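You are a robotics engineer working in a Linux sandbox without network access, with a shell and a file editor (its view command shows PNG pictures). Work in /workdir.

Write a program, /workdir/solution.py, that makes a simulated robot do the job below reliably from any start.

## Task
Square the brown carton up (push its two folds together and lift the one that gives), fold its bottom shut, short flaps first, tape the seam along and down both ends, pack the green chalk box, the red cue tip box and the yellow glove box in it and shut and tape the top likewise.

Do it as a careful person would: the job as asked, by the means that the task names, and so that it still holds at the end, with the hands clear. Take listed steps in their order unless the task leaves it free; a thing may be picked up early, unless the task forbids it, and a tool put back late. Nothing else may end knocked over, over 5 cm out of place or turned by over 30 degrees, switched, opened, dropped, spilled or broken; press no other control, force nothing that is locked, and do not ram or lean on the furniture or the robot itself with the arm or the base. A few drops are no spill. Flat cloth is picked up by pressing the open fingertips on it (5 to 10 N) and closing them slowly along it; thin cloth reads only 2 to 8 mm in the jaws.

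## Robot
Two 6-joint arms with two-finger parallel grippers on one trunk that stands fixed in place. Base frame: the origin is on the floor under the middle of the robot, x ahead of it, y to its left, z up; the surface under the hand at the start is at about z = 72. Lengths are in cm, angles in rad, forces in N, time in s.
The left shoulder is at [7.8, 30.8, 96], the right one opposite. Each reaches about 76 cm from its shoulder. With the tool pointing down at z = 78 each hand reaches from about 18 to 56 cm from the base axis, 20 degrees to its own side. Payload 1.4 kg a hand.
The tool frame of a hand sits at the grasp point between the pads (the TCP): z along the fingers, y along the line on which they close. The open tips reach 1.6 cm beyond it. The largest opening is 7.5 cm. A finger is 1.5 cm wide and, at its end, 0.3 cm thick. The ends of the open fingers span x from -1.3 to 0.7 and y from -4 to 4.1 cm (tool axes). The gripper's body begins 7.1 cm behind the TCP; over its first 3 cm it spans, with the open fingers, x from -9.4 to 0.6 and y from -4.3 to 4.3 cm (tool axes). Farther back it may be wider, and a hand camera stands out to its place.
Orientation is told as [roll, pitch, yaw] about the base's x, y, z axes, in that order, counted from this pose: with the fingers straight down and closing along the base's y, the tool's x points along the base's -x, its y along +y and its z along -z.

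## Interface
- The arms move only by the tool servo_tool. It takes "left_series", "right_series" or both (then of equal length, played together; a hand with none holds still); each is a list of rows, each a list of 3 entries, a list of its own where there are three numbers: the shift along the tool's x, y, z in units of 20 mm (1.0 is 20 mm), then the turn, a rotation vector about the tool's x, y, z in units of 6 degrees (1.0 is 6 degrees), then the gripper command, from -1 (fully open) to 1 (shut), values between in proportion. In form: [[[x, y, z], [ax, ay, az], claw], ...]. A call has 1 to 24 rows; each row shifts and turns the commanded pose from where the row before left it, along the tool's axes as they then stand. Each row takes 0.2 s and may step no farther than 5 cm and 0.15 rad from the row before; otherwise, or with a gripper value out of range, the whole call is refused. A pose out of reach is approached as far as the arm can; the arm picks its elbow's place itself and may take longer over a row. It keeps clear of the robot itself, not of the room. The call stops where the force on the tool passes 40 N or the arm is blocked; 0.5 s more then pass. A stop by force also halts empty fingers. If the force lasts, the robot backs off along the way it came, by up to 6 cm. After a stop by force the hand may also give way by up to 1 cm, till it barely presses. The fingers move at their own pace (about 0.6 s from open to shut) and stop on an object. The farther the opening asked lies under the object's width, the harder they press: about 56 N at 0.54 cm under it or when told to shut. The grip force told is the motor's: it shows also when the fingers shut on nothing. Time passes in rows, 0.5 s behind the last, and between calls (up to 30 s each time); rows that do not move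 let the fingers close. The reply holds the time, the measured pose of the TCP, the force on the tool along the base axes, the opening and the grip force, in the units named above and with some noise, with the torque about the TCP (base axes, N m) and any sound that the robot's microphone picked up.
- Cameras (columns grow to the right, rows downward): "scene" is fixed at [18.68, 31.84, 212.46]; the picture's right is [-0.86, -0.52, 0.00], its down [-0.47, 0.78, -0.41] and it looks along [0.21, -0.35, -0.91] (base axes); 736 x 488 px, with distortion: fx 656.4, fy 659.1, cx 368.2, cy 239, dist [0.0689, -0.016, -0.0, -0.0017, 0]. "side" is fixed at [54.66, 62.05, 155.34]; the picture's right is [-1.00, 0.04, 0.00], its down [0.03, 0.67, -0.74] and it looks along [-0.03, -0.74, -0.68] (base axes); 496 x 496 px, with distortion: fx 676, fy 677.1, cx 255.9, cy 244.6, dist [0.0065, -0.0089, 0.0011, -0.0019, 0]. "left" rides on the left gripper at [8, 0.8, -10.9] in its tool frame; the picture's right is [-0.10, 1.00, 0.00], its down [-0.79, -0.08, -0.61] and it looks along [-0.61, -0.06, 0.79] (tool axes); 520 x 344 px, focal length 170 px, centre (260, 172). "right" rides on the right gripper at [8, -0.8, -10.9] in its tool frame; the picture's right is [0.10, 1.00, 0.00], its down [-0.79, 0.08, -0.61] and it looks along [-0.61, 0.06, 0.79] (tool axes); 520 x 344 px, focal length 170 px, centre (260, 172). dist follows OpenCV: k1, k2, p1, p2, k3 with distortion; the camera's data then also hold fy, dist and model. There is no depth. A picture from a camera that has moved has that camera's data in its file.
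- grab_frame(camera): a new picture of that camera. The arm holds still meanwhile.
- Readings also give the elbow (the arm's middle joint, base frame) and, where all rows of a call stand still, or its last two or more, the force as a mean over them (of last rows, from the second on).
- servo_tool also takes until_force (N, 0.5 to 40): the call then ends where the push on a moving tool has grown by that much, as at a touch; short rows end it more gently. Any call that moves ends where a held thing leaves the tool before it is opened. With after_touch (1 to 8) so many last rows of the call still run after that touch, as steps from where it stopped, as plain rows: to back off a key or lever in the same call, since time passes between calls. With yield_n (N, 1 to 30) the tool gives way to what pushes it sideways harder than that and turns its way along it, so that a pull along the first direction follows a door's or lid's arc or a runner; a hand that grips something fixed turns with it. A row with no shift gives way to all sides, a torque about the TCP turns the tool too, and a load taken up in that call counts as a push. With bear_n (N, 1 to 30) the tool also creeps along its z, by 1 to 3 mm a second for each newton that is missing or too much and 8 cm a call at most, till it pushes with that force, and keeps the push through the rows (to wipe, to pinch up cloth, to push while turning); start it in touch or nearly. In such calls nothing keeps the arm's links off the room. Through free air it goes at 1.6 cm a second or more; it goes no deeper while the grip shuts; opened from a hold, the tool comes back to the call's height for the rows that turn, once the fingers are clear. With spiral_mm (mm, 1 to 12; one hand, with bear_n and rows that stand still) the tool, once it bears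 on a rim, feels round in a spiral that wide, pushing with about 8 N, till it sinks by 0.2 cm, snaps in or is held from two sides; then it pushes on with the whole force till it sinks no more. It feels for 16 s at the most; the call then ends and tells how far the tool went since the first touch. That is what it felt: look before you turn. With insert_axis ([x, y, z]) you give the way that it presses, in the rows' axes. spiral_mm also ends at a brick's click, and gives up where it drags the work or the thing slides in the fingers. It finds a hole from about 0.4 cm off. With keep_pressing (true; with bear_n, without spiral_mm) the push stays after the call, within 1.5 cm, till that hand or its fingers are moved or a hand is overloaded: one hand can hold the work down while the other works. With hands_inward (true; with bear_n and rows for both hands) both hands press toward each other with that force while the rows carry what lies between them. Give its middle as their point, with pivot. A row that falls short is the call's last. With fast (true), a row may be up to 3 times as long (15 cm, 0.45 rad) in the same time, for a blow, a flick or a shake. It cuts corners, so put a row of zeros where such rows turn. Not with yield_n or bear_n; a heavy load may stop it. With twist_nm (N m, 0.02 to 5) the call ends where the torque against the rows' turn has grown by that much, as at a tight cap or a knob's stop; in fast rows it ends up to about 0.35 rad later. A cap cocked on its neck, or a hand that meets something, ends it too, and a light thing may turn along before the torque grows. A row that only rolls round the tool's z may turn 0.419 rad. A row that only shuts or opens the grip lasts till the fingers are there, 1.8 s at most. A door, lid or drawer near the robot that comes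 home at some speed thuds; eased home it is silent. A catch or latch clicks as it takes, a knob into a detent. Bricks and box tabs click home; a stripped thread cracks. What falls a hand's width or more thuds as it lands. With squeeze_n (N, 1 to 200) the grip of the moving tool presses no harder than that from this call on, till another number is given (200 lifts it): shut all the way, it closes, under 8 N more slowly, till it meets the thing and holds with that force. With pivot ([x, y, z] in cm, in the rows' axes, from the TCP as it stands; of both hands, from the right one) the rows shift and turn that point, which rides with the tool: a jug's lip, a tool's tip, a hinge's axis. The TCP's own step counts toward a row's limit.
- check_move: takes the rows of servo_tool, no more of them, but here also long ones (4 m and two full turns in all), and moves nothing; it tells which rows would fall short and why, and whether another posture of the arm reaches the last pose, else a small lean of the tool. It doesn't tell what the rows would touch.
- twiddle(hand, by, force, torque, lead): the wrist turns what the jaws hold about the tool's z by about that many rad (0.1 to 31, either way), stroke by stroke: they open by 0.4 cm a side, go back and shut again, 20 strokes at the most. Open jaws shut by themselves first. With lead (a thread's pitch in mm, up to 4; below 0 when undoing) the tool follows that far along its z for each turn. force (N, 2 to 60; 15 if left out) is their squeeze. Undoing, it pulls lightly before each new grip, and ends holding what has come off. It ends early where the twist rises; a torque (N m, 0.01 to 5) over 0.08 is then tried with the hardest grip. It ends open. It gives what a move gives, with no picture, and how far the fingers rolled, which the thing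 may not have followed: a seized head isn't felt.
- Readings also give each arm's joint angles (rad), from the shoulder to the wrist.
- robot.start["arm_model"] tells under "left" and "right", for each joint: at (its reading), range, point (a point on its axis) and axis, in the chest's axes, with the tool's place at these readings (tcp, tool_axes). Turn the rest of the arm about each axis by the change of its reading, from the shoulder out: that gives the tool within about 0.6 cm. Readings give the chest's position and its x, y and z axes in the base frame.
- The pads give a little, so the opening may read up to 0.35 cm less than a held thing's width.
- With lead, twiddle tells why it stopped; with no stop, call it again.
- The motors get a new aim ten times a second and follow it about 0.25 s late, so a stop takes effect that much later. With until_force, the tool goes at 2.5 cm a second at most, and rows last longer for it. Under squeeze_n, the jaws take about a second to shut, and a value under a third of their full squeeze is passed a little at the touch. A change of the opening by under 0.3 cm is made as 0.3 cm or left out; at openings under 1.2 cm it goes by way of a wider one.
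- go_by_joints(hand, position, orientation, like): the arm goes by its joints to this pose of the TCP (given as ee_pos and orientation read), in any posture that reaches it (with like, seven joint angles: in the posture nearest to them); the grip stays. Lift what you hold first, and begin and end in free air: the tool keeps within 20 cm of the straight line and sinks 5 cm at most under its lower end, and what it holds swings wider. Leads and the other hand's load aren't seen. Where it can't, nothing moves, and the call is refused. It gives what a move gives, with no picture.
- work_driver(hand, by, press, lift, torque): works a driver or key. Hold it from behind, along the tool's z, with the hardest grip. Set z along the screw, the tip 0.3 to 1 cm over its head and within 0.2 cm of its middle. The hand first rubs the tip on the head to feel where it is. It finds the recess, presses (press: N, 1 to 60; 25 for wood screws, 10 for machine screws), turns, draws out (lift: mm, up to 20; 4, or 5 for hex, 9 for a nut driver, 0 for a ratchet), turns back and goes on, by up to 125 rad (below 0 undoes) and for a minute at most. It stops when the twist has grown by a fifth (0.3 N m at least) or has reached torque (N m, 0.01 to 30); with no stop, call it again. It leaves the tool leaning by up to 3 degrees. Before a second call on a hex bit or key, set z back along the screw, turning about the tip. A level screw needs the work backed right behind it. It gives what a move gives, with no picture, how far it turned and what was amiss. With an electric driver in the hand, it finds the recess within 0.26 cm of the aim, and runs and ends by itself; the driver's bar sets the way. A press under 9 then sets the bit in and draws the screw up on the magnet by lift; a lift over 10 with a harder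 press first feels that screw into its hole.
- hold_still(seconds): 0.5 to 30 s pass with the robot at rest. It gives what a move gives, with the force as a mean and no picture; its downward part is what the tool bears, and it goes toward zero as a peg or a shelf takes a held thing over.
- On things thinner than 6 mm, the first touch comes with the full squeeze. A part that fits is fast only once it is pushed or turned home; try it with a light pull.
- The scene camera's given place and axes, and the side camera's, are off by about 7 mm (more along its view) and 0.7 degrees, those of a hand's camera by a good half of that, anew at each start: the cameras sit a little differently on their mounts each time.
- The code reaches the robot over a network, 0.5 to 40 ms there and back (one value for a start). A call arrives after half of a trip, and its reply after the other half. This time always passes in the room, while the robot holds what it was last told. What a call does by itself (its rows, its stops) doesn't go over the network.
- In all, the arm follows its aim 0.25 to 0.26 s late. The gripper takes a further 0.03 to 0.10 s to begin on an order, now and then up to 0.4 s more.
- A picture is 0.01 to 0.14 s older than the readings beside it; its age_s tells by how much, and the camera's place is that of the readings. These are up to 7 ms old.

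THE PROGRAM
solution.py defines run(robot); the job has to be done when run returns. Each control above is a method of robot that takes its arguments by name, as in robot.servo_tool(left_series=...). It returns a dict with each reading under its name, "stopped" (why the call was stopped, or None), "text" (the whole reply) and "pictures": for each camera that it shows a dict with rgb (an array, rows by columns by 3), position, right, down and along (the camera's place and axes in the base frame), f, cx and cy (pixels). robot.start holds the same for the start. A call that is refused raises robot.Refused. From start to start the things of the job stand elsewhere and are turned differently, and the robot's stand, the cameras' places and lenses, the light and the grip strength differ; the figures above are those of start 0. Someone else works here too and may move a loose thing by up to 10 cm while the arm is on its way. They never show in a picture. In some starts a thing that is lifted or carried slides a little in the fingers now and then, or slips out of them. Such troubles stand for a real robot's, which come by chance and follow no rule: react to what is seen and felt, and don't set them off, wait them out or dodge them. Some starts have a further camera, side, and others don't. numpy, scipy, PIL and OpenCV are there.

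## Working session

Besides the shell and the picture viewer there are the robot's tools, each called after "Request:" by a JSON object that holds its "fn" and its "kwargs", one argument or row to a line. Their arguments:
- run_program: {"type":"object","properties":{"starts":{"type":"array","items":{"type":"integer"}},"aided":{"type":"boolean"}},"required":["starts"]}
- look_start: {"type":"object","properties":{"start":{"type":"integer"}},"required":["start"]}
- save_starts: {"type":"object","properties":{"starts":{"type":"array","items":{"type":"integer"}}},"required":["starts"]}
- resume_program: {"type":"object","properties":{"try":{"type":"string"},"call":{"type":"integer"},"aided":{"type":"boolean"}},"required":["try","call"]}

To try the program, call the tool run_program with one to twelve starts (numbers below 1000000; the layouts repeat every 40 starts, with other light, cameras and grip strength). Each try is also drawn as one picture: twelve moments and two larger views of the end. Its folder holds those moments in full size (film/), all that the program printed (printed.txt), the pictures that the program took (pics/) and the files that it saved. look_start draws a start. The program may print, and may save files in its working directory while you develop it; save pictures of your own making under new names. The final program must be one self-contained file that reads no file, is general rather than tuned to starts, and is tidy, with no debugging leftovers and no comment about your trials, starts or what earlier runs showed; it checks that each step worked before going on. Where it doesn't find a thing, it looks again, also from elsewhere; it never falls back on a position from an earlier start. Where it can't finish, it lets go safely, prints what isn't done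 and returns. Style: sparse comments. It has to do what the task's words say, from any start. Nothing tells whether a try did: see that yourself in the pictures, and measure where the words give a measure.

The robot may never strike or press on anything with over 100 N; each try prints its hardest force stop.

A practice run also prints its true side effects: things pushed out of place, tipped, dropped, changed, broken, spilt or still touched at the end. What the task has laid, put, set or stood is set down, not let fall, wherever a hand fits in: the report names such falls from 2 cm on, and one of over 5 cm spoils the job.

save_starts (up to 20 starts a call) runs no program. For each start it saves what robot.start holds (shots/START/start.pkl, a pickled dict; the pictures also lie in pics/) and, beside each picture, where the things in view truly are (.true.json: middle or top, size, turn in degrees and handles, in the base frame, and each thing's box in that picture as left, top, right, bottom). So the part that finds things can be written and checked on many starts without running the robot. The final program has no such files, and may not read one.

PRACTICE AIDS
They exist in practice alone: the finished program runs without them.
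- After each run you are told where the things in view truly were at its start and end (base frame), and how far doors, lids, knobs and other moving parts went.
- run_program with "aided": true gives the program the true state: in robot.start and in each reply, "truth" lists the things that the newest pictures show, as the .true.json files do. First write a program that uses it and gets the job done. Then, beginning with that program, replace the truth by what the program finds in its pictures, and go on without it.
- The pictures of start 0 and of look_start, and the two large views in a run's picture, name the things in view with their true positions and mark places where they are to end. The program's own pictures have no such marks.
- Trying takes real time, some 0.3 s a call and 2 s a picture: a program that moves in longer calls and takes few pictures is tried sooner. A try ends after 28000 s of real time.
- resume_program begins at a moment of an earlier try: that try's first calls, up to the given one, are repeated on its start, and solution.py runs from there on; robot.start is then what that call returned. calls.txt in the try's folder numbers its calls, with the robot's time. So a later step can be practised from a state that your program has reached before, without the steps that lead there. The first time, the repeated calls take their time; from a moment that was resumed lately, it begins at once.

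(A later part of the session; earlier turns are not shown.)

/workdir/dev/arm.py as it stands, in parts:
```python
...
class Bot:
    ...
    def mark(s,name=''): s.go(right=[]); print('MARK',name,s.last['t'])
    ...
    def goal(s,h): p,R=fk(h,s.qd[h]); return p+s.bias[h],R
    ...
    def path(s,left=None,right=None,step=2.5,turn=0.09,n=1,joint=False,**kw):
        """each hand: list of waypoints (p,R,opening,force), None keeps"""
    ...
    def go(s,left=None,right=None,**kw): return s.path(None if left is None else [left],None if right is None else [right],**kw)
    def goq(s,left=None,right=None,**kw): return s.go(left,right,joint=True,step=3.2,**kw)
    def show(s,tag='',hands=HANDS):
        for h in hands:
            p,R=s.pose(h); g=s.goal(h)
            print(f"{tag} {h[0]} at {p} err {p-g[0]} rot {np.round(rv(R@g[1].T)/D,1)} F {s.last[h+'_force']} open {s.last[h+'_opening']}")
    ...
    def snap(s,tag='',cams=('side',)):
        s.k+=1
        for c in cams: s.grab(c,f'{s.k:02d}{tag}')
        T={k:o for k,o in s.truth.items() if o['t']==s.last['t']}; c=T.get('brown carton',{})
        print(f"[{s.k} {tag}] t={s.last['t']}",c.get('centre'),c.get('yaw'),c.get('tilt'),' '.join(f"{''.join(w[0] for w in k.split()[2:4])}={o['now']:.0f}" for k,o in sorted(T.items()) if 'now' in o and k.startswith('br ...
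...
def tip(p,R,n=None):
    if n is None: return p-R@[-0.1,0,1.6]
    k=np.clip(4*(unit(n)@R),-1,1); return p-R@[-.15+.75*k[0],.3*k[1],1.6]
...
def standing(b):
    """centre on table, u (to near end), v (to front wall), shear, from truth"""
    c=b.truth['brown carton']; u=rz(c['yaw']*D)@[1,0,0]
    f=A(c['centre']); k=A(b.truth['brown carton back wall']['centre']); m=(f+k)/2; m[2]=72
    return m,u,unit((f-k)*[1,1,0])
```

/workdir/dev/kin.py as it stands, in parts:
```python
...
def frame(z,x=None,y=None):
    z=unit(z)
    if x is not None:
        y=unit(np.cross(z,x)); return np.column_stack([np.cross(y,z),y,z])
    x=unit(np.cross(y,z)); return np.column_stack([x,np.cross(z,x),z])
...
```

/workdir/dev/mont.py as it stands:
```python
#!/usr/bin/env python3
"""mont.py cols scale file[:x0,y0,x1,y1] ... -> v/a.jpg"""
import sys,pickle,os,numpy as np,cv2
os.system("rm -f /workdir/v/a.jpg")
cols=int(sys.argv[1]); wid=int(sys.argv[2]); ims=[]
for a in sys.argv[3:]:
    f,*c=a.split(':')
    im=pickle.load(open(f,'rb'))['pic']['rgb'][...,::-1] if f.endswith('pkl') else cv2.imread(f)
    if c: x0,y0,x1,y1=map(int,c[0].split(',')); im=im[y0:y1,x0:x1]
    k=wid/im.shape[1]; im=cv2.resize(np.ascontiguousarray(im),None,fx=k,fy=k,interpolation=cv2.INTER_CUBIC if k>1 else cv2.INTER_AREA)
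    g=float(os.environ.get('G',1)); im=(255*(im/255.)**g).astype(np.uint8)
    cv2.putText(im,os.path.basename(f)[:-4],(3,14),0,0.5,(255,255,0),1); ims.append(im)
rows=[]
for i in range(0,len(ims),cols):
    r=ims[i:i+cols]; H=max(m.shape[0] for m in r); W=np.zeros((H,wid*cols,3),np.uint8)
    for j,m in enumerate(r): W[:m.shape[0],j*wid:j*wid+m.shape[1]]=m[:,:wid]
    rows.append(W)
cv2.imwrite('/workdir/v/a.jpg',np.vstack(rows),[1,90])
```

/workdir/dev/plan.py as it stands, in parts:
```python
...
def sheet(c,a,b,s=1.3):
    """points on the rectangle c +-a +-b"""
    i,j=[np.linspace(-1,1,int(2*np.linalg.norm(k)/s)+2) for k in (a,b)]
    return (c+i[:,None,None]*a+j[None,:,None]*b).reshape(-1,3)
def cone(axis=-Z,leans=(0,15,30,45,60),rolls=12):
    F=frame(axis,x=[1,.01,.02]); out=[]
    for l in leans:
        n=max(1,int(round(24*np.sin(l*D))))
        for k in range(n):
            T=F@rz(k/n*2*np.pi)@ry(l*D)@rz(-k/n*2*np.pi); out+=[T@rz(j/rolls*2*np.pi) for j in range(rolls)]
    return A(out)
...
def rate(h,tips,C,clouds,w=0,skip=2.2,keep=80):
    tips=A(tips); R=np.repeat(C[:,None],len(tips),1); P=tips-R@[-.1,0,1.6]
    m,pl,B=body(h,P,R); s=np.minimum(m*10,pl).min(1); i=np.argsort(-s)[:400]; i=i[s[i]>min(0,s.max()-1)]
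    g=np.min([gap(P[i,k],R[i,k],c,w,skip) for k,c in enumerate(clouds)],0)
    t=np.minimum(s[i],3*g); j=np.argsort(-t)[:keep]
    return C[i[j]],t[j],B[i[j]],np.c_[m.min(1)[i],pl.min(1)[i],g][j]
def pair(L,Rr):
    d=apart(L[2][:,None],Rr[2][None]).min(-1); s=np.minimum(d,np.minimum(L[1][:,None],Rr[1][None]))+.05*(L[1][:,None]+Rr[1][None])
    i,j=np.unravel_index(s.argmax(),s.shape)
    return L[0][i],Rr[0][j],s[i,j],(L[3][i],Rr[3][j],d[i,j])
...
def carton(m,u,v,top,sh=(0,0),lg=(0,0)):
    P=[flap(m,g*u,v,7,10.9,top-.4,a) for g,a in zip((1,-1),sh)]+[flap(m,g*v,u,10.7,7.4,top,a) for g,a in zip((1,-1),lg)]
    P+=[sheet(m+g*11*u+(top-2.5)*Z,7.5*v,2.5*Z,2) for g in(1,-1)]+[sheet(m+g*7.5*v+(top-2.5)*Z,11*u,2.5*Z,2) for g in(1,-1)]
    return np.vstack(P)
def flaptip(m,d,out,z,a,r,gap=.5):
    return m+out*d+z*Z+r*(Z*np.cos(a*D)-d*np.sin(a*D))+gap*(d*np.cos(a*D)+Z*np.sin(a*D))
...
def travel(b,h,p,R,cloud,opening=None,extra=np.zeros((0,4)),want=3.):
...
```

Request:
{"fn": "resume_program", "kwargs": {
  "try": "035_start2",
  "call": 65,
  "aided": true
}}

```text
start 2: the program ran to its end; ended at 146 s after 45 calls; force stops 0; side effects: parcel left bottom is still touched; picture: runs/042_start2/film.png
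truly, at the start (base frame, cm): brown carton middle [49.1, -1.1, 72.2], turned -135.0 degrees; green chalk box middle [50.1, 25.5, 73.4], turned 30.0 degrees; brown carton inside top [46.0, 2.1, 79.8], turned -135.0 degrees; red cue tip box middle [65.9, 17.1, 73.5], turned -142.0 degrees; yellow glove box middle [70.9, 5.9, 73.7], turned -83.0 degrees; brown carton back bottom flap middle [32.3, -5.4, 73.1], turned to 0.0 degrees (shut 90.0, open 0.0); brown carton left bottom flap middle [45.6, 7.4, 72.8], turned to 0.0 degrees (shut 90.0, open 0.0); brown carton right bottom flap middle [30.1, -8.1, 72.4], turned to -0.0 degrees (shut 90.0, open 0.0); brown carton front bottom flap middle [42.9, 5.2, 72.2], turned to 0.0 degrees (shut 90.0, open 0.0); brown carton back wall middle [38.5, -11.7, 73.1], turned to 178.0 degrees (shut 90.0, open 0.0); red tape gun middle [19.7, -24.6, 74.9], turned -45.0 degrees; brown carton left wall middle [51.6, 1.4, 72.8], turned to 2.0 degrees (shut 90.0, open 0.0); brown carton back top flap middle [44.8, -17.9, 73.1], turned to 0.0 degrees (shut 90.0, open 0.0); brown carton front top flap middle [55.4, -7.3, 72.2], turned to 0.0 degrees (shut 90.0, open 0.0); brown carton left top flap middle [57.6, -4.6, 72.8], turned to 0.0 degrees (shut 90.0, open 0.0)
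truly, at the end (base frame, cm): brown carton middle [48.3, -6.5, 84.6], turned 118.0 degrees; green chalk box middle [50.1, 25.5, 73.4], turned 30.0 degrees; brown carton inside top [41.5, -10.1, 89.1], turned 118.0 degrees; red cue tip box middle [65.9, 17.1, 73.5], turned -142.0 degrees; yellow glove box middle [70.9, 5.9, 73.7], turned -83.0 degrees; brown carton right bottom flap middle [37.7, -3.1, 90.6], turned to 71.0 degrees (shut 90.0, open 0.0); brown carton left bottom flap middle [45.0, -16.4, 90.7], turned to 69.6 degrees (shut 90.0, open 0.0); brown carton right wall middle [36.1, 0.2, 84.6], turned to 87.2 degrees (shut 90.0, open 0.0); brown carton left wall middle [46.5, -19.7, 84.6], turned to 87.2 degrees (shut 90.0, open 0.0); brown carton back bottom flap middle [34.3, -13.0, 93.5], turned to -1.5 degrees (shut 90.0, open 0.0); brown carton front bottom flap middle [48.4, -6.5, 93.5], turned to -1.5 degrees (shut 90.0, open 0.0); brown carton back wall middle [34.4, -13.0, 84.6], turned to 92.8 degrees (shut 90.0, open 0.0); brown carton right top flap middle [36.2, 0.2, 76.2], turned to -0.0 degrees (shut 90.0, open 0.0); brown carton left top flap middle [46.5, -19.7, 76.2], turned to 0.0 degrees (shut 90.0, open 0.0); brown carton back top flap middle [34.4, -12.9, 75.8], turned to 0.6 degrees (shut 90.0, open 0.0); brown carton front top flap middle [48.2, -6.6, 75.8], turned to 1.8 degrees (shut 90.0, open 0.0)
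truly, parts that move: brown carton back bottom flap turns from 90 (shut) to 0 (open) degrees: 0 at the start, -6.6 to 0 on the way, -1.5 at the end; brown carton left bottom flap turns from 90 (shut) to 0 (open) degrees: 0 at the start, 0 to 117.1 on the way, 69.6 at the end; brown carton right bottom flap turns from 90 (shut) to 0 (open) degrees: -0 at the start, -1.4 to 125.3 on the way, 71 at the end; brown carton front bottom flap turns from 90 (shut) to 0 (open) degrees: 0 at the start, -5.8 to 0.4 on the way, -1.5 at the end; brown carton back wall turns from 90 (shut) to 0 (open) degrees: 178 at the start, 89.5 to 178 on the way, 92.8 at the end; brown carton left wall turns from 90 (shut) to 0 (open) degrees: 2 at the start, 2 to 90.5 on the way, 87.2 at the end; brown carton back top flap turns from 90 (shut) to 0 (open) degrees: 0 at the start, -1.1 to 1.6 on the way, 0.6 at the end; brown carton front top flap turns from 90 (shut) to 0 (open) degrees: 0 at the start, 0 to 10.4 on the way, 1.8 at the end
t [ 0.9 -0.5  0.1] F [-0.2, -0.1, 6.4] open 0.28
[25 ] t=111.9 [48.1, -7.4, 84.6] 117.0 90 bb=0 bt=0 bw=101 fb=0 ft=2 lb=0 lt=0 lw=79 rb=-0 rt=-0 rw=79
MARK stood 112.7
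travel right room 3.9 (ends 4.6 4.8)
travel left room 5.2 (ends 20.4 4.9)
[26 ] t=122.1 [48.1, -7.4, 84.6] 117.0 90 bb=0 bt=0 bw=101 fb=0 ft=2 lb=0 lt=0 lw=79 rb=-0 rt=-0 rw=79
MARK ready 122.9
[27 at0] t=124.2 [48.1, -7.4, 84.6] 117.0 90 bb=0 bt=0 bw=101 fb=0 ft=2 lb=0 lt=0 lw=79 rb=-0 rt=-0 rw=79
[28 at8] t=125.2 [48.2, -7.4, 84.6] 117.0 90 bb=0 bt=0 bw=101 fb=0 ft=2 lb=5 lt=0 lw=79 rb=6 rt=-0 rw=79
[29 at16] t=126.2 [48.2, -7.4, 84.6] 117.0 90 bb=0 bt=0 bw=102 fb=0 ft=2 lb=9 lt=0 lw=79 rb=10 rt=-0 rw=78
[30 at24] t=127.1 [48.2, -7.4, 84.6] 117.0 90 bb=-0 bt=0 bw=102 fb=0 ft=2 lb=12 lt=0 lw=79 rb=14 rt=-0 rw=78
24 l at [35.18  0.86 94.81] err [-0.32  1.39 -0.63] rot [2.6 0.4 0.9] F [-5.8, 10.3, 0.2] open 0.0
24 r at [ 45.91 -19.68  95.5 ] err [ 0.81 -1.24 -0.4 ] rot [-1.4 -1.  -1.2] F [9.0, -7.1, 2.0] open 0.0
[31 at32] t=128.1 [48.2, -7.4, 84.6] 117.0 90 bb=-1 bt=0 bw=101 fb=-1 ft=2 lb=17 lt=0 lw=79 rb=20 rt=-0 rw=79
[32 at45] t=129.3 [48.5, -7.3, 84.6] 117.0 90 bb=-4 bt=-1 bw=101 fb=-2 ft=4 lb=22 lt=0 lw=79 rb=32 rt=-0 rw=79
45 l at [36.04 -0.07 94.  ] err [-0.8   2.12 -0.54] rot [3.8 1.3 0.9] F [-6.7, 12.2, 4.2] open 0.0
45 r at [ 45.96 -19.1   94.27] err [ 1.68 -2.22 -0.38] rot [-3.  -3.3 -1.9] F [9.5, -10.6, 4.4] open 0.0
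[33 at60] t=130.4 [48.8, -7.1, 84.6] 117.0 90 bb=-6 bt=-1 bw=100 fb=-4 ft=6 lb=36 lt=0 lw=80 rb=44 rt=-0 rw=80
[34 at75] t=131.6 [49.1, -6.9, 84.6] 117.0 90 bb=-7 bt=-1 bw=97 fb=-6 ft=8 lb=52 lt=0 lw=83 rb=55 rt=-0 rw=83
[35 at90] t=132.8 [49.4, -6.8, 84.5] 117.0 90 bb=-4 bt=-1 bw=94 fb=-3 ft=10 lb=67 lt=0 lw=86 rb=70 rt=-0 rw=86
90 l at [37.75 -1.7  92.38] err [0.09 2.12 1.22] rot [ 3.  -0.2  1.7] F [-1.2, 7.9, 13.9] open 0.0
90 r at [ 46.26 -17.87  92.28] err [ 2.68 -2.26  1.31] rot [-2.5 -6.4 -3.2] F [1.9, -8.3, 9.0] open 0.0
MARK  133.6
[36 rest] t=136.5 [48.2, -6.8, 84.6] 118.0 90 bb=-2 bt=2 bw=93 fb=-2 ft=1 lb=35 lt=0 lw=87 rb=37 rt=-0 rw=87
[37 over] t=143.2 [48.3, -6.5, 84.6] 118.0 90 bb=-2 bt=1 bw=92 fb=-2 ft=2 lb=116 lt=0 lw=88 rb=125 rt=-0 rw=88
 l at [37.56 -2.98 88.56] err [ 0.5  -0.33  1.  ] rot [-1.3 -1.4  0.2] F [0.1, -2.6, 4.4] open 0.0
 r at [ 44.08 -16.69  88.47] err [0.21 0.17 1.24] rot [ 1.4 -0.3 -0.1] F [-0.7, 1.1, 7.5] open 0.0
[38 ] t=145.6 [48.3, -6.5, 84.6] 118.0 90 bb=-2 bt=1 bw=93 fb=-2 ft=2 lb=70 lt=0 lw=87 rb=71 rt=-0 rw=87
MARK  146.5
```

```bash
cd /workdir && head -4 runs/042_start2/printed.txt; ls runs/042_start2/pics | tail -5; tail -2 runs/042_start2/calls.txt; python3 dev/mont.py 2 700 $(ls runs/042_start2/pics/*.png | tail -4)
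```

```text
state /workdir/state/94.8_34.39_35.22_-2.05.pkl 0.009999999999999787
[23 ] t=103.7 [42.9, 0.2, 84.8] 179.0 87 bb=0 bt=0 bw=98 fb=0 ft=2 lb=0 lt=0 lw=82 rb=0 rt=-0 rw=82
[24 ] t=107.1 [48.0, -7.2, 84.9] 119.0 89 bb=0 bt=0 bw=102 fb=0 ft=1 lb=0 lt=0 lw=78 rb=-1 rt=-0 rw=78
down r at [37.06  0.84 94.72] err [0.18 0.23 0.77] rot [ 0.9 -0.5  0.1] F [-0.2, -0.1, 6.4] open 0.28
133_scene.png
134_left.json
134_left.png
135_right.json
135_right.png
109 145.7 s grab_frame
110 146.5 s servo_tool
```

View /workdir/v/a.jpg

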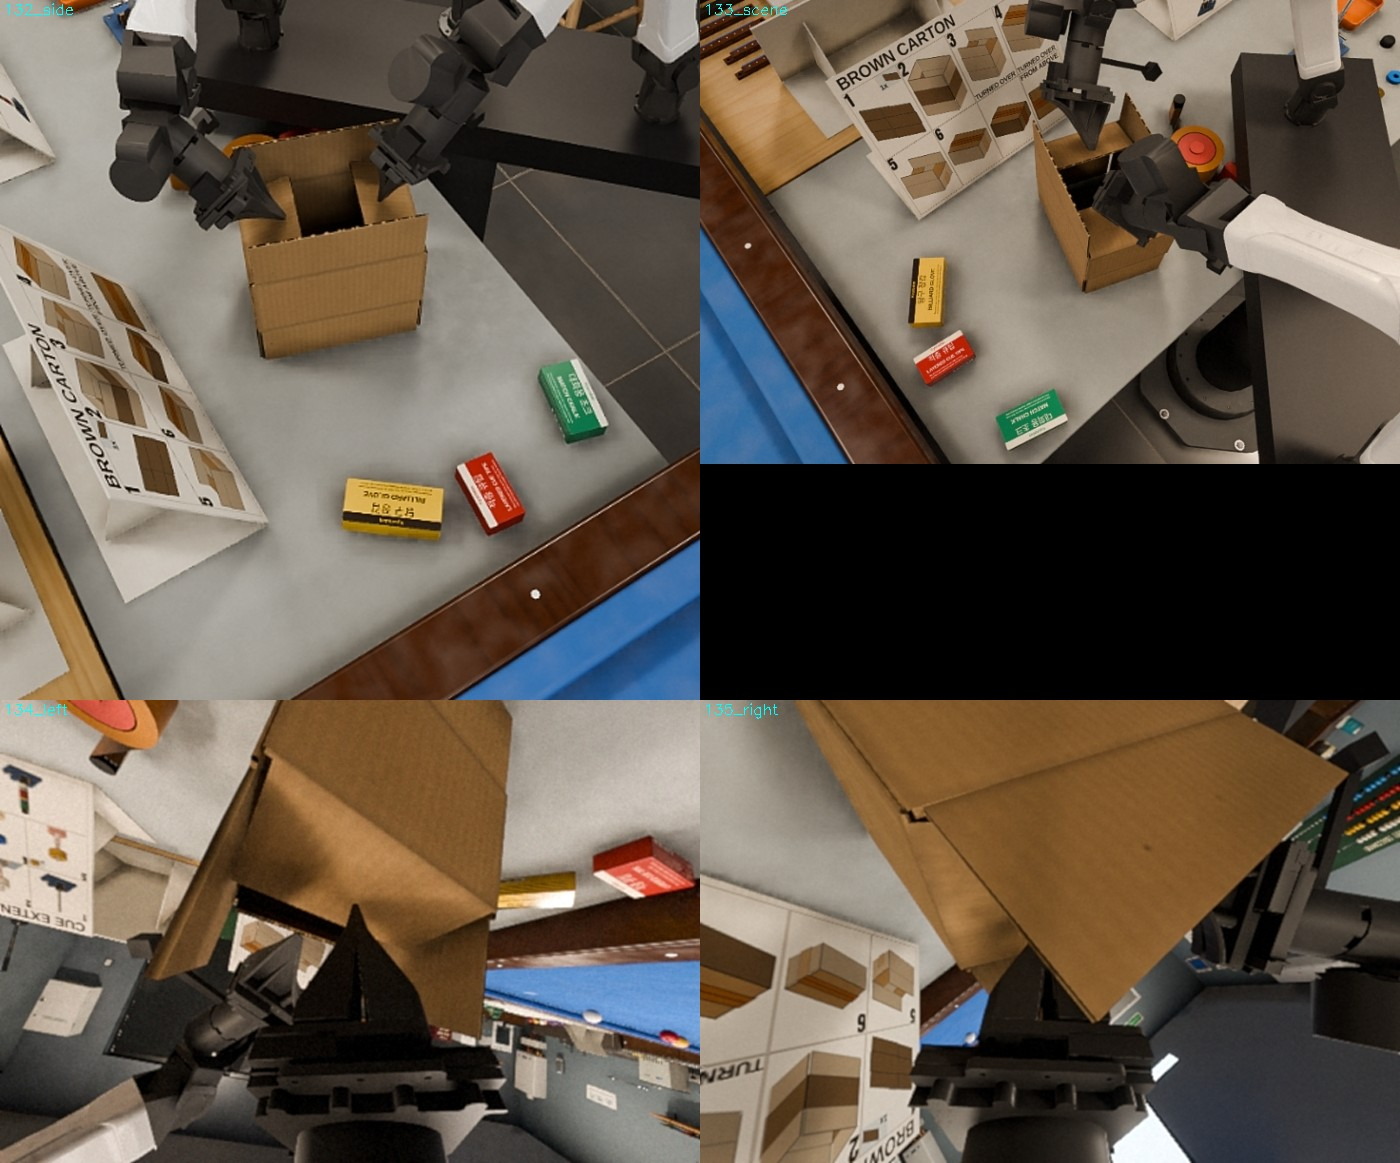

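```bash
cd /workdir && cat runs/022_start2/*.py runs/024_start2/*.py | grep -v import; cat > dev/steps.py <<'EOF'
from plan import *
S={'left':1,'right':-1}
def rect(b):
    m,u,v=standing(b); u=u*np.sign(u[1]+.3*-u[0]); return m,u,np.cross(u,Z)
def shorts(b,m,u,v,top,hold=10):
    C=cone(leans=(15,25,35,45),rolls=16); rad=lambda a:np.interp(a,[0,90,140],[6.3,5.3,6])
    An=(0,45,90,135); cl=[carton(m,u,v,top,(a,a)) for a in An]
    best=pair(*[rate(h,[flaptip(m,g*u,10.9,top-.4,a,rad(a),1.2) for a in An],C,cl,skip=0) for h,g in S.items()]); print('shorts',best[2:])
    RR=dict(left=best[0],right=best[1])
    def arc(h,a,F=0,gap=.2):
        g=S[h]; R=RR[h]; nn=g*u*np.cos(a*D)+Z*np.sin(a*D)
        return [tip(flaptip(m,g*u,10.9,top-.4,a,rad(a),gap),R,-nn),R,0,-F*nn]
    for h in ('right','left'): p=arc(h,0,gap=4); travel(b,h,p[0],p[1],carton(m,u,v,top),0)
    b.go(**{h:arc(h,0,gap=1) for h in S})
    for A_ in ((0,10,20,30),(45,60,75,90),(105,120,135)):
        b.path(**{h:[arc(h,a,F=min(a/10,3.5)) for a in A_] for h in S},step=.6); b.snap(f'at{A_[-1]}')
        if abs(b.truth['brown carton back wall']['now']-90)>22: return False
    b.show(); b.last.update(b.r.hold_still(seconds=hold))
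    b.path(**{h:[arc(h,a) for a in range(120,59,-15)]+[arc(h,60,gap=4)] for h in S},step=1); b.snap('rest'); return True
def longs(b,m,u,v,top,hold=10):
    C=cone(leans=(15,25,35,45,55),rolls=16); rad=lambda a:np.interp(a,[0,90],[6.3,5])
    An=(0,45,90); cl=[carton(m,u,v,top,(85,85),(a,a)) for a in An]
    best=max((pair(*[rate(h,[flaptip(m,k*g*v,7.4,top,a,rad(a),1.2) for a in An],C,cl,skip=0) for h,g in S.items()])+(k,) for k in (1,-1)),key=lambda x:x[2]); print('longs',best[2:])
    RR=dict(left=best[0],right=best[1]); k=best[4]
    def arc(h,a,F=0,gap=.2):
        d=k*S[h]*v; R=RR[h]; nn=d*np.cos(a*D)+Z*np.sin(a*D)
        return [tip(flaptip(m,d,7.4,top,a,rad(a),gap),R,-nn),R,0,-F*nn]
    cloud=carton(m,u,v,top,(80,80))
    for h in S: p,R=b.goal(h); b.go(**{h:[p-4*R[:,2]+3*Z]})
    for h in ('right','left'): p=arc(h,0,gap=4); travel(b,h,p[0],p[1],cloud,0)
    b.go(**{h:arc(h,0,gap=1) for h in S})
    for A_ in ((0,10,20,30),(45,60),(75,90)):
        b.path(**{h:[arc(h,a,F=min(a/7,7)) for a in A_] for h in S},step=.6); b.snap(f'at{A_[-1]}')
    b.show(); b.last.update(b.r.hold_still(seconds=hold)); b.snap('held')
    b.path(**{h:[arc(h,a) for a in range(80,19,-15)]+[arc(h,20,gap=3)] for h in S},step=1); b.snap('rest'); return True
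EOF
cat > solution.py <<'EOF'
import sys,os,time
sys.path.insert(0,'/workdir/dev')
from steps import *
def run(robot):
    b=Bot(robot)
    c=A([49.7,-1.1,72.]); e=rz(-135*D)@[1,0,0]; t=np.cross(Z,e)
    B=c+11*e+.4*Z; R=frame(-Z-0.15*e,x=-t)
    def wall(a,F):
        d=e*np.cos(a*D)+Z*np.sin(a*D); n=e*np.sin(a*D)-Z*np.cos(a*D)
        return [tip(B+13*d+.5*n,R),R,None,-F*n]
    b.path(right=[wall(x,3) for x in range(80,136,5)],step=1.5); robot.hold_still(seconds=30)
    b.path(right=[wall(x,0) for x in range(130,74,-5)],step=1.5); b.snap('rest')
    p=b.goal('left')[0]
    b.path(left=[[p+1*Z,None,None,0*Z],[p-5*t+4*Z],[A([34,26,98]),DOWN]],right=[[b.goal('right')[0]+6*Z+2*e]])
    M=c+7.7*Z; R=frame(t-Z,x=t+Z); P=c+10.8*e-9.6*t+7*Z
    b.go(right=[b.goal('right')[0]+4*Z]); b.goq(right=[P-8*R[:,2]+4*Z,R,5]); b.path(right=[[P-8*R[:,2]],[P]]); b.snap()
    b.go(right=[None,None,0],n=7,squeeze_n=25); b.snap(); b.mark('pinched')
    def hand(m,a,yaw=0,up=0): Q=rz(yaw*D)@rm(-e*a*D); return [m*[1,1,0]+Z*(72+12.55*np.sin(a*D)+7.7*np.cos(a*D)+up)+Q@(P-M),Q@R]
    M1=A([41,-7,0]); mix=lambda k: M+(M1-M)*k
    b.path(right=[hand(mix(a/120),a,-max(a-40,0)*1.1,max(a-78,0)/8) for a in range(10,91,10)],step=1.2,turn=.06); b.snap()
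    b.path(right=[hand(M1,90,-80,1.5)],step=1.5); b.go(right=hand(M1,90,-80,-.2),step=.5)
    b.go(right=[None,None,3],n=4,squeeze_n=200); p,R=b.goal('right'); b.path(right=[[p-7*R[:,2]],[p-7*R[:,2]+4*Z]]); b.snap(); b.mark('stood')
    if not shorts(b,*rect(b),17.7): return
    b.mark('shorts')
    longs(b,*rect(b),17.7); b.mark('longs')
EOF
```

```text
sys.path.insert(0,'/workdir/dev')
def run(robot):
    b=Bot(robot); b.snap(); g,G=gunpose(b); roll=g+G@[3,.9,0]; roll[2]=77.4
    def at(p,yaw): R=rz(yaw*D)@DOWN; return [tip(A(p,float),R),R]
    b.goq(right=at(roll+3*Z,75)+[6.]); b.show('above',['right']); b.snap(cams=('side','right'))
    b.go(right=at(roll+.3*Z,75),step=.6); b.go(right=at(roll,75)+[None,-8*Z],step=.5); b.show('press',['right']); print(b.low('right'))
    for k in (1,2,3,4):
        b.go(right=at(roll+A([5,-18,0])*k/4,75-45*k/4),step=1); b.show(k,['right']); b.snap(); gunsay(b)
    b.go(right=[b.pose('right')[0]+4*Z,b.pose('right')[1],None,0*Z]); b.snap(cams=('side','right')); gunsay(b); b.mark()
sys.path.insert(0,'/workdir/dev')
def run(robot):
    b=Bot(robot); b.snap(); g,G=gunpose(b)
    hold=b.hold=(A([-5.3,-1.7,-0.9]),np.diag([1.,-1,-1]))
    p=g+G@hold[0]; R=G@hold[1]
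    b.goq(right=[p+9*Z,R,4.5]); b.go(right=[p+1.0*Z],step=1.5); b.go(right=[p],step=.5)
    b.go(right=[None,None,0],n=6); b.load['right']=(5.,A([6.,-1.5,-.8]))
    b.go(right=[p+6*Z],step=1); b.show('lift',['right'])
    b.go(right=[p+[10,0,28]]); b.show('lift',['right']); log=[]
    def rec(tag):
        b.show(tag,['right']); log.append((b.qread('right'),b.qc['right'].copy(),b.lean['right'].copy())); print(np.round((b.qread('right')+b.off['right']-b.qd['right'])/D,1),b.lean['right'])
    rec('a')
    for az,al,z in [(135,45,90),(135,90,92),(110,20,95),(150,60,88),(120,130,90),(100,80,86),(135,10,94),(135,45,86)]:
        u=A([np.cos(az*D),np.sin(az*D),0]); w=gunhand(hold,[47,-20,z],u,al); b.goq(right=w); rec(f'{az} {al}'); b.snap(); guninhand(b)
    pickle.dump(log,open('log.pkl','wb')); b.mark()
```

Request:
{"fn": "resume_program", "kwargs": {
  "try": "030_start2",
  "call": 52,
  "aided": true
}}

```text
start 2: the program ran to its end; ended at 214 s after 55 calls; force stops 0; side effects: none; picture: runs/043_start2/film.png
truly, at the start (base frame, cm): brown carton middle [49.1, -1.1, 72.2], turned -135.0 degrees; green chalk box middle [50.1, 25.5, 73.4], turned 30.0 degrees; brown carton inside top [46.0, 2.1, 79.8], turned -135.0 degrees; red cue tip box middle [65.9, 17.1, 73.5], turned -142.0 degrees; yellow glove box middle [70.9, 5.9, 73.7], turned -83.0 degrees; brown carton back bottom flap middle [32.3, -5.4, 73.1], turned to 0.0 degrees (shut 90.0, open 0.0); brown carton left bottom flap middle [45.6, 7.4, 72.8], turned to 0.0 degrees (shut 90.0, open 0.0); brown carton right bottom flap middle [30.1, -8.1, 72.4], turned to -0.0 degrees (shut 90.0, open 0.0); brown carton front bottom flap middle [42.9, 5.2, 72.2], turned to 0.0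 degrees (shut 90.0, open 0.0); brown carton back wall middle [38.5, -11.7, 73.1], turned to 178.0 degrees (shut 90.0, open 0.0); red tape gun middle [19.7, -24.6, 74.9], turned -45.0 degrees; brown carton left wall middle [51.6, 1.4, 72.8], turned to 2.0 degrees (shut 90.0, open 0.0); brown carton back top flap middle [44.8, -17.9, 73.1], turned to 0.0 degrees (shut 90.0, open 0.0); brown carton front top flap middle [55.4, -7.3, 72.2], turned to 0.0 degrees (shut 90.0, open 0.0); brown carton left top flap middle [57.6, -4.6, 72.8], turned to 0.0 degrees (shut 90.0, open 0.0)
truly, at the end (base frame, cm): brown carton middle [39.7, 7.3, 72.2], turned -180.0 degrees; green chalk box middle [50.1, 25.6, 73.4], turned 30.0 degrees; brown carton inside top [39.7, 11.7, 79.8], turned -180.0 degrees; red cue tip box middle [65.9, 17.1, 73.5], turned -142.0 degrees; yellow glove box middle [70.9, 5.9, 73.7], turned -83.0 degrees; brown carton back bottom flap middle [35.4, 16.1, 86.9], turned to 0.4 degrees (shut 90.0, open 0.0); brown carton back top flap middle [35.4, -1.6, 86.9], turned to 0.3 degrees (shut 90.0, open 0.0); brown carton back wall middle [35.4, 7.3, 86.9], turned to 106.9 degrees (shut 90.0, open 0.0); brown carton left bottom flap middle [48.7, 15.8, 79.6], turned to 0.6 degrees (shut 90.0, open 0.0); brown carton right top flap middle [26.5, -1.3, 79.5], turned to 1.1 degrees (shut 90.0, open 0.0); brown carton right bottom flap middle [26.3, 15.7, 79.5], turned to -1.3 degrees (shut 90.0, open 0.0); brown carton left top flap middle [48.8, -1.2, 79.6], turned to -0.7 degrees (shut 90.0, open 0.0); brown carton left wall middle [48.7, 7.3, 79.6], turned to 73.1 degrees (shut 90.0, open 0.0); brown carton right wall middle [26.4, 7.2, 79.5], turned to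 73.1 degrees (shut 90.0, open 0.0); brown carton front bottom flap middle [39.7, 16.2, 72.2], turned to 1.1 degrees (shut 90.0, open 0.0); brown carton front top flap middle [39.8, -1.6, 72.2], turned to 1.0 degrees (shut 90.0, open 0.0)
truly, parts that move: brown carton back bottom flap turns from 90 (shut) to 0 (open) degrees: 0 at the start, -0.3 to 1.6 on the way, 0.4 at the end; brown carton left bottom flap turns from 90 (shut) to 0 (open) degrees: 0 at the start, 0 to 0.6 on the way, 0.6 at the end; brown carton right bottom flap turns from 90 (shut) to 0 (open) degrees: -0 at the start, -1.3 to 7 on the way, -1.3 at the end; brown carton front bottom flap turns from 90 (shut) to 0 (open) degrees: 0 at the start, 0 to 2.3 on the way, 1.1 at the end; brown carton back wall turns from 90 (shut) to 0 (open) degrees: 178 at the start, 45 to 178 on the way, 106.9 at the end; brown carton left wall turns from 90 (shut) to 0 (open) degrees: 2 at the start, 2 to 135 on the way, 73.1 at the end; brown carton back top flap turns from 90 (shut) to 0 (open) degrees: 0 at the start, 0 to 0.3 on the way, 0.3 at the end; brown carton front top flap turns from 90 (shut) to 0 (open) degrees: 0 at the start, 0 to 8.3 on the way, 1 at the end
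state /workdir/state/61.3_39.98_36.76_-13.47.pkl 0.01999999999999602
[20 rest] t=98.3 [49.7, -1.1, 72.2] -135.0 0 bb=0 bt=0 bw=88 fb=-0 ft=0 lb=0 lw=92 rb=-0 rt=-0 rw=92
[21 ] t=114.8 [47.2, -9.2, 72.2] -141.0 0 bb=2 bt=0 bw=55 fb=0 ft=0 lb=1 lw=125 rb=3 rt=0 rw=125
[22 ] t=119.0 [52.0, -3.4, 72.4] -131.0 2 bb=2 bt=0 bw=87 fb=2 ft=0 lb=1 lw=93 rb=3 rt=0 rw=93
MARK pinched 119.7
[23 ] t=128.4 [48.4, -1.5, 82.3] -165.0 52 bb=-0 bt=0 bw=112 fb=1 ft=8 lb=1 lt=-0 lw=68 rb=7 rt=2 rw=68
[24 ] t=134.4 [44.3, 2.9, 79.9] -171.0 39 bb=0 bt=0 bw=110 fb=1 ft=2 lb=1 lt=-1 lw=70 rb=-1 rt=1 rw=70
MARK stood 135.1
shorts (np.float64(-0.3908081978559494), (array([ 0.37,  4.01, -0.09]), array([ 0.09, 14.59, -0.12]), np.float64(0.5764539738404784)))
travel right room 1.3 (ends 5.5 1.1)
travel left room 3.1 (ends 7.0 3.9)
[25 at30] t=152.2 [39.5, 7.0, 72.2] 179.0 0 bb=0 bt=0 bw=112 fb=1 ft=1 lb=1 lt=-1 lw=68 rb=-1 rt=1 rw=68
[26 at90] t=155.2 [39.5, 7.0, 72.2] 179.0 0 bb=0 bt=0 bw=112 fb=1 ft=1 lb=1 lt=-1 lw=68 rb=-1 rt=1 rw=68
[27 at135] t=157.5 [39.6, 7.0, 72.2] 179.0 0 bb=0 bt=0 bw=101 fb=1 ft=1 lb=1 lt=-1 lw=79 rb=-1 rt=1 rw=79
 l at [31.64  7.43 89.22] err [ 1.83 -0.91  2.78] rot [-3.3 -6.   2.1] F [0.4, 3.9, 12.3] open 0.0
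 r at [44.02  5.4  89.5 ] err [ 1.77 -1.43  2.91] rot [-1.3 -4.8 -3.6] F [-4.2, -2.4, 12.5] open 0.0
[28 rest] t=171.6 [39.7, 7.3, 72.2] -180.0 0 bb=0 bt=0 bw=107 fb=1 ft=1 lb=1 lt=-1 lw=73 rb=-1 rt=1 rw=73
MARK shorts 172.4
longs (np.float64(2.7607731580734254), (array([ 0.55, 19.19,  0.83]), array([ 0.36, 19.14,  0.89]), np.float64(3.8673250482436003)), 1)
travel right room 3.5 (ends 6.6 3.2)
travel left room 4.1 (ends 6.1 4.0)
[29 at30] t=194.8 [39.7, 7.3, 72.2] -180.0 0 bb=0 bt=0 bw=107 fb=1 ft=1 lb=1 lt=-1 lw=73 rb=-1 rt=1 rw=73
[30 at60] t=196.6 [39.7, 7.3, 72.2] -180.0 0 bb=0 bt=0 bw=107 fb=1 ft=1 lb=1 lt=-1 lw=73 rb=-1 rt=1 rw=73
[31 at90] t=198.5 [39.7, 7.3, 72.2] -180.0 0 bb=0 bt=0 bw=107 fb=1 ft=1 lb=1 lt=-1 lw=73 rb=-1 rt=1 rw=73
 l at [36.1  11.44 88.98] err [-0.72  1.04 -2.41] rot [5.2 1.9 0.4] F [0.5, 2.3, 2.9] open 0.0
 r at [37.07  3.62 89.47] err [-0.5  -1.18 -2.07] rot [-4.   1.8 -0.2] F [0.5, -1.1, 2.7] open 0.0
[32 held] t=209.1 [39.7, 7.3, 72.2] -180.0 0 bb=0 bt=0 bw=107 fb=1 ft=1 lb=1 lt=-1 lw=73 rb=-1 rt=1 rw=73
[33 rest] t=212.8 [39.7, 7.3, 72.2] -180.0 0 bb=0 bt=0 bw=107 fb=1 ft=1 lb=1 lt=-1 lw=73 rb=-1 rt=1 rw=73
MARK longs 213.6
```

```bash
cd /workdir && cat >> dev/steps.py <<'EOF'
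def tube(M,e,t,n):
    """open carton: long axis e, tube axis t"""
    return np.vstack([sheet(M+g*11*e,12.55*t,7.5*n,1.5) for g in(1,-1)]+[sheet(M+g*7.5*n,12.55*t,11*e,1.5) for g in(1,-1)])
def still(b,c,tol=1):
    d=np.linalg.norm((A(b.truth['brown carton']['centre'])-c)[:2]); assert d<tol,d
EOF
python3 - <<'EOF'
s=open('/workdir/solution.py').read()
s=s.replace("seconds=30","seconds=6")
s=s.replace("b.go(right=[b.goal('right')[0]+4*Z]); b.goq(right=[P-8*R[:,2]+4*Z,R,5]); b.path(right=[[P-8*R[:,2]],[P]]); b.snap()",
"travel(b,'right',P-8*R[:,2],R,tube(M,e,t,Z),5); b.go(right=[P]); b.snap(); still(b,c)")
s=s.replace("""    b.path(right=[hand(M1,90,-80,1.5)],step=1.5); b.go(right=hand(M1,90,-80,-.2),step=.5)
""","""    t1=rz(-80*D)@t; b.path(right=[hand(M1+2*t1,90,-80,1.5)],step=1.5); b.go(right=hand(M1+2*t1,90,-80,0),step=.5); b.snap('down')
    for k in (0,-2,-4): b.go(right=hand(M1+k*t1,90,-80,0),step=.5); b.snap('drag')
""")
s=s.replace("b.mark('stood')","b.mark('stood'); assert b.truth['brown carton']['tilt']>88")
open('/workdir/solution.py','w').write(s)
EOF
```

```text
(no output)
```

Request:
{"fn": "resume_program", "kwargs": {
  "try": "030_start2",
  "call": 52,
  "aided": true
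}}

```text
start 2: the program ran to its end; ended at 190 s after 59 calls; force stops 0; side effects: none; picture: runs/044_start2/film.png
truly, at the start (base frame, cm): brown carton middle [49.1, -1.1, 72.2], turned -135.0 degrees; green chalk box middle [50.1, 25.5, 73.4], turned 30.0 degrees; brown carton inside top [46.0, 2.1, 79.8], turned -135.0 degrees; red cue tip box middle [65.9, 17.1, 73.5], turned -142.0 degrees; yellow glove box middle [70.9, 5.9, 73.7], turned -83.0 degrees; brown carton back bottom flap middle [32.3, -5.4, 73.1], turned to 0.0 degrees (shut 90.0, open 0.0); brown carton left bottom flap middle [45.6, 7.4, 72.8], turned to 0.0 degrees (shut 90.0, open 0.0); brown carton right bottom flap middle [30.1, -8.1, 72.4], turned to -0.0 degrees (shut 90.0, open 0.0); brown carton front bottom flap middle [42.9, 5.2, 72.2], turned to 0.0 degrees (shut 90.0, open 0.0); brown carton back wall middle [38.5, -11.7, 73.1], turned to 178.0 degrees (shut 90.0, open 0.0); red tape gun middle [19.7, -24.6, 74.9], turned -45.0 degrees; brown carton left wall middle [51.6, 1.4, 72.8], turned to 2.0 degrees (shut 90.0, open 0.0); brown carton back top flap middle [44.8, -17.9, 73.1], turned to 0.0 degrees (shut 90.0, open 0.0); brown carton front top flap middle [55.4, -7.3, 72.2], turned to 0.0 degrees (shut 90.0, open 0.0); brown carton left top flap middle [57.6, -4.6, 72.8], turned to 0.0 degrees (shut 90.0, open 0.0)
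truly, at the end (base frame, cm): brown carton middle [53.4, -3.8, 84.6], turned 137.0 degrees; green chalk box middle [50.1, 25.5, 73.4], turned 30.0 degrees; brown carton inside top [48.2, -9.4, 89.1], turned 137.0 degrees; red cue tip box middle [65.9, 17.1, 73.5], turned -142.0 degrees; yellow glove box middle [70.9, 5.9, 73.7], turned -83.0 degrees; brown carton back bottom flap middle [42.7, -14.8, 93.5], turned to 0.6 degrees (shut 90.0, open 0.0); brown carton front bottom flap middle [53.4, -3.8, 93.5], turned to 1.4 degrees (shut 90.0, open 0.0); brown carton back wall middle [42.7, -14.8, 84.6], turned to 91.2 degrees (shut 90.0, open 0.0); brown carton right bottom flap middle [39.9, -1.6, 93.1], turned to -1.3 degrees (shut 90.0, open 0.0); brown carton left bottom flap middle [54.6, -15.4, 92.4], turned to 36.3 degrees (shut 90.0, open 0.0); brown carton right wall middle [39.9, -1.6, 84.6], turned to 88.8 degrees (shut 90.0, open 0.0); brown carton left wall middle [56.2, -17.0, 84.6], turned to 88.8 degrees (shut 90.0, open 0.0); brown carton back top flap middle [42.7, -14.8, 75.8], turned to -0.9 degrees (shut 90.0, open 0.0); brown carton front top flap middle [53.2, -4.1, 75.8], turned to 5.7 degrees (shut 90.0, open 0.0); brown carton right top flap middle [39.9, -1.6, 76.1], turned to -0.0 degrees (shut 90.0, open 0.0); brown carton left top flap middle [56.2, -17.0, 76.1], turned to 0.0 degrees (shut 90.0, open 0.0)
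truly, parts that move: brown carton back bottom flap turns from 90 (shut) to 0 (open) degrees: 0 at the start, -0.4 to 5.1 on the way, 0.6 at the end; brown carton left bottom flap turns from 90 (shut) to 0 (open) degrees: 0 at the start, 0 to 39 on the way, 36.3 at the end; brown carton right bottom flap turns from 90 (shut) to 0 (open) degrees: -0 at the start, -8.8 to 10.2 on the way, -1.3 at the end; brown carton front bottom flap turns from 90 (shut) to 0 (open) degrees: 0 at the start, -3.8 to 6.7 on the way, 1.4 at the end; brown carton back wall turns from 90 (shut) to 0 (open) degrees: 178 at the start, 45 to 178 on the way, 91.2 at the end; brown carton left wall turns from 90 (shut) to 0 (open) degrees: 2 at the start, 2 to 135 on the way, 88.8 at the end; brown carton back top flap turns from 90 (shut) to 0 (open) degrees: 0 at the start, -14.3 to 0.7 on the way, -0.9 at the end; brown carton front top flap turns from 90 (shut) to 0 (open) degrees: 0 at the start, 0 to 16.8 on the way, 5.7 at the end
lt=0 lw=82 rb=1 rt=-0 rw=82
[24 down] t=107.3 [45.1, -1.1, 84.6] 155.0 89 bb=0 bt=0 bw=99 fb=1 ft=2 lb=0 lt=0 lw=81 rb=0 rt=-0 rw=81
[25 drag] t=108.7 [46.0, -0.2, 84.6] 151.0 90 bb=0 bt=0 bw=96 fb=1 ft=4 lb=0 lt=0 lw=84 rb=0 rt=-0 rw=84
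[26 drag] t=110.1 [47.0, 1.0, 84.6] 149.0 90 bb=0 bt=-0 bw=94 fb=1 ft=4 lb=0 lt=0 lw=86 rb=-0 rt=-0 rw=86
[27 drag] t=111.4 [48.0, 2.2, 84.6] 147.0 90 bb=0 bt=-1 bw=92 fb=1 ft=4 lb=0 lt=0 lw=88 rb=-0 rt=-0 rw=88
[28 ] t=114.5 [48.0, 2.2, 84.6] 147.0 90 bb=0 bt=-1 bw=92 fb=1 ft=1 lb=0 lt=0 lw=88 rb=-0 rt=-0 rw=88
MARK stood 115.4
shorts (np.float64(0.4116550236940384), (array([ 0.56, 11.55,  0.21]), array([ 0.19, 21.77,  0.12]), np.float64(2.0712706490979618)))
travel right room 1.8 (ends 4.8 1.5)
travel left room 4.1 (ends 20.1 3.9)
[29 at30] t=131.6 [48.7, 0.8, 84.6] 147.0 90 bb=0 bt=0 bw=98 fb=-4 ft=1 lb=39 lt=0 lw=82 rb=10 rt=-0 rw=82
[30 at90] t=134.6 [52.5, -2.5, 84.6] 146.0 90 bb=0 bt=1 bw=96 fb=-2 ft=1 lb=36 lt=0 lw=84 rb=-2 rt=-0 rw=84
[31 at135] t=136.9 [54.1, -4.4, 84.6] 143.0 90 bb=0 bt=0 bw=98 fb=-3 ft=0 lb=36 lt=0 lw=82 rb=-9 rt=-0 rw=82
 l at [39.18 -1.14 90.49] err [ 1.22 -1.66  3.96] rot [-5.3 -5.8 -1.1] F [-7.6, 4.8, 17.8] open 0.0
 r at [49.42 -8.82 87.28] err [ 1.14 -1.56  0.59] rot [-1.6 -1.6 -2. ] F [0.3, -1.8, 4.3] open 0.0
[32 rest] t=151.0 [52.7, -3.6, 84.6] 142.0 90 bb=0 bt=0 bw=97 fb=-2 ft=0 lb=36 lt=0 lw=83 rb=-1 rt=-0 rw=83
MARK shorts 151.8
longs (np.float64(2.3411393046379088), (array([ 0.26, 27.6 ,  0.7 ]), array([ 0.56, 17.2 ,  0.83]), np.float64(3.767827135799514)), 1)
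UNREACHABLE right [ 49.7   -8.9  104.21] [ 0.59  0.71  0.67  1.54  1.71 -1.8 ] -0.005955714633217646
travel right room 3.3 (ends 7.6 4.3)
travel left room 3.6 (ends 8.6 3.7)
[33 at30] t=170.9 [53.3, -3.7, 84.6] 138.0 90 bb=5 bt=0 bw=94 fb=0 ft=0 lb=36 lt=0 lw=86 rb=-1 rt=-0 rw=86
[34 at60] t=172.8 [54.3, -2.7, 84.6] 136.0 90 bb=1 bt=-8 bw=92 fb=2 ft=9 lb=36 lt=0 lw=88 rb=-1 rt=-0 rw=88
[35 at90] t=174.5 [55.0, -2.0, 84.4] 136.0 90 bb=-0 bt=-13 bw=86 fb=6 ft=16 lb=37 lt=0 lw=94 rb=-1 rt=-0 rw=94
 l at [53.99 -1.51 92.91] err [5.57 5.54 1.18] rot [ 4.7 -5.9  9.9] F [9.1, 14.1, 15.6] open 0.0
 r at [ 44.07 -15.12  90.07] err [-0.63 -3.81 -1.06] rot [-5.3  3.  -7.3] F [-13.8, -13.1, 20.7] open 0.0
[36 held] t=185.1 [55.1, -1.9, 84.4] 136.0 90 bb=-0 bt=-14 bw=86 fb=7 ft=17 lb=37 lt=0 lw=94 rb=-1 rt=-0 rw=94
[37 rest] t=188.9 [53.4, -3.8, 84.6] 137.0 90 bb=1 bt=-1 bw=91 fb=1 ft=6 lb=36 lt=0 lw=89 rb=-1 rt=-0 rw=89
MARK longs 189.6
```

```bash
cd /workdir && ls runs/044_start2/pics/*.png | tail -12 | tr '\n' ' '; python3 dev/mont.py 3 520 $(ls runs/044_start2/pics/*.png | tail -10 | head -6 | sed 's/$/:100,0,400,300/')
```

```text
runs/044_start2/pics/095_side.png runs/044_start2/pics/097_side.png runs/044_start2/pics/101_side.png runs/044_start2/pics/110_side.png runs/044_start2/pics/112_side.png runs/044_start2/pics/115_side.png runs/044_start2/pics/119_side.png runs/044_start2/pics/130_side.png runs/044_start2/pics/132_side.png runs/044_start2/pics/134_side.png runs/044_start2/pics/137_side.png runs/044_start2/pics/139_side.png 
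```

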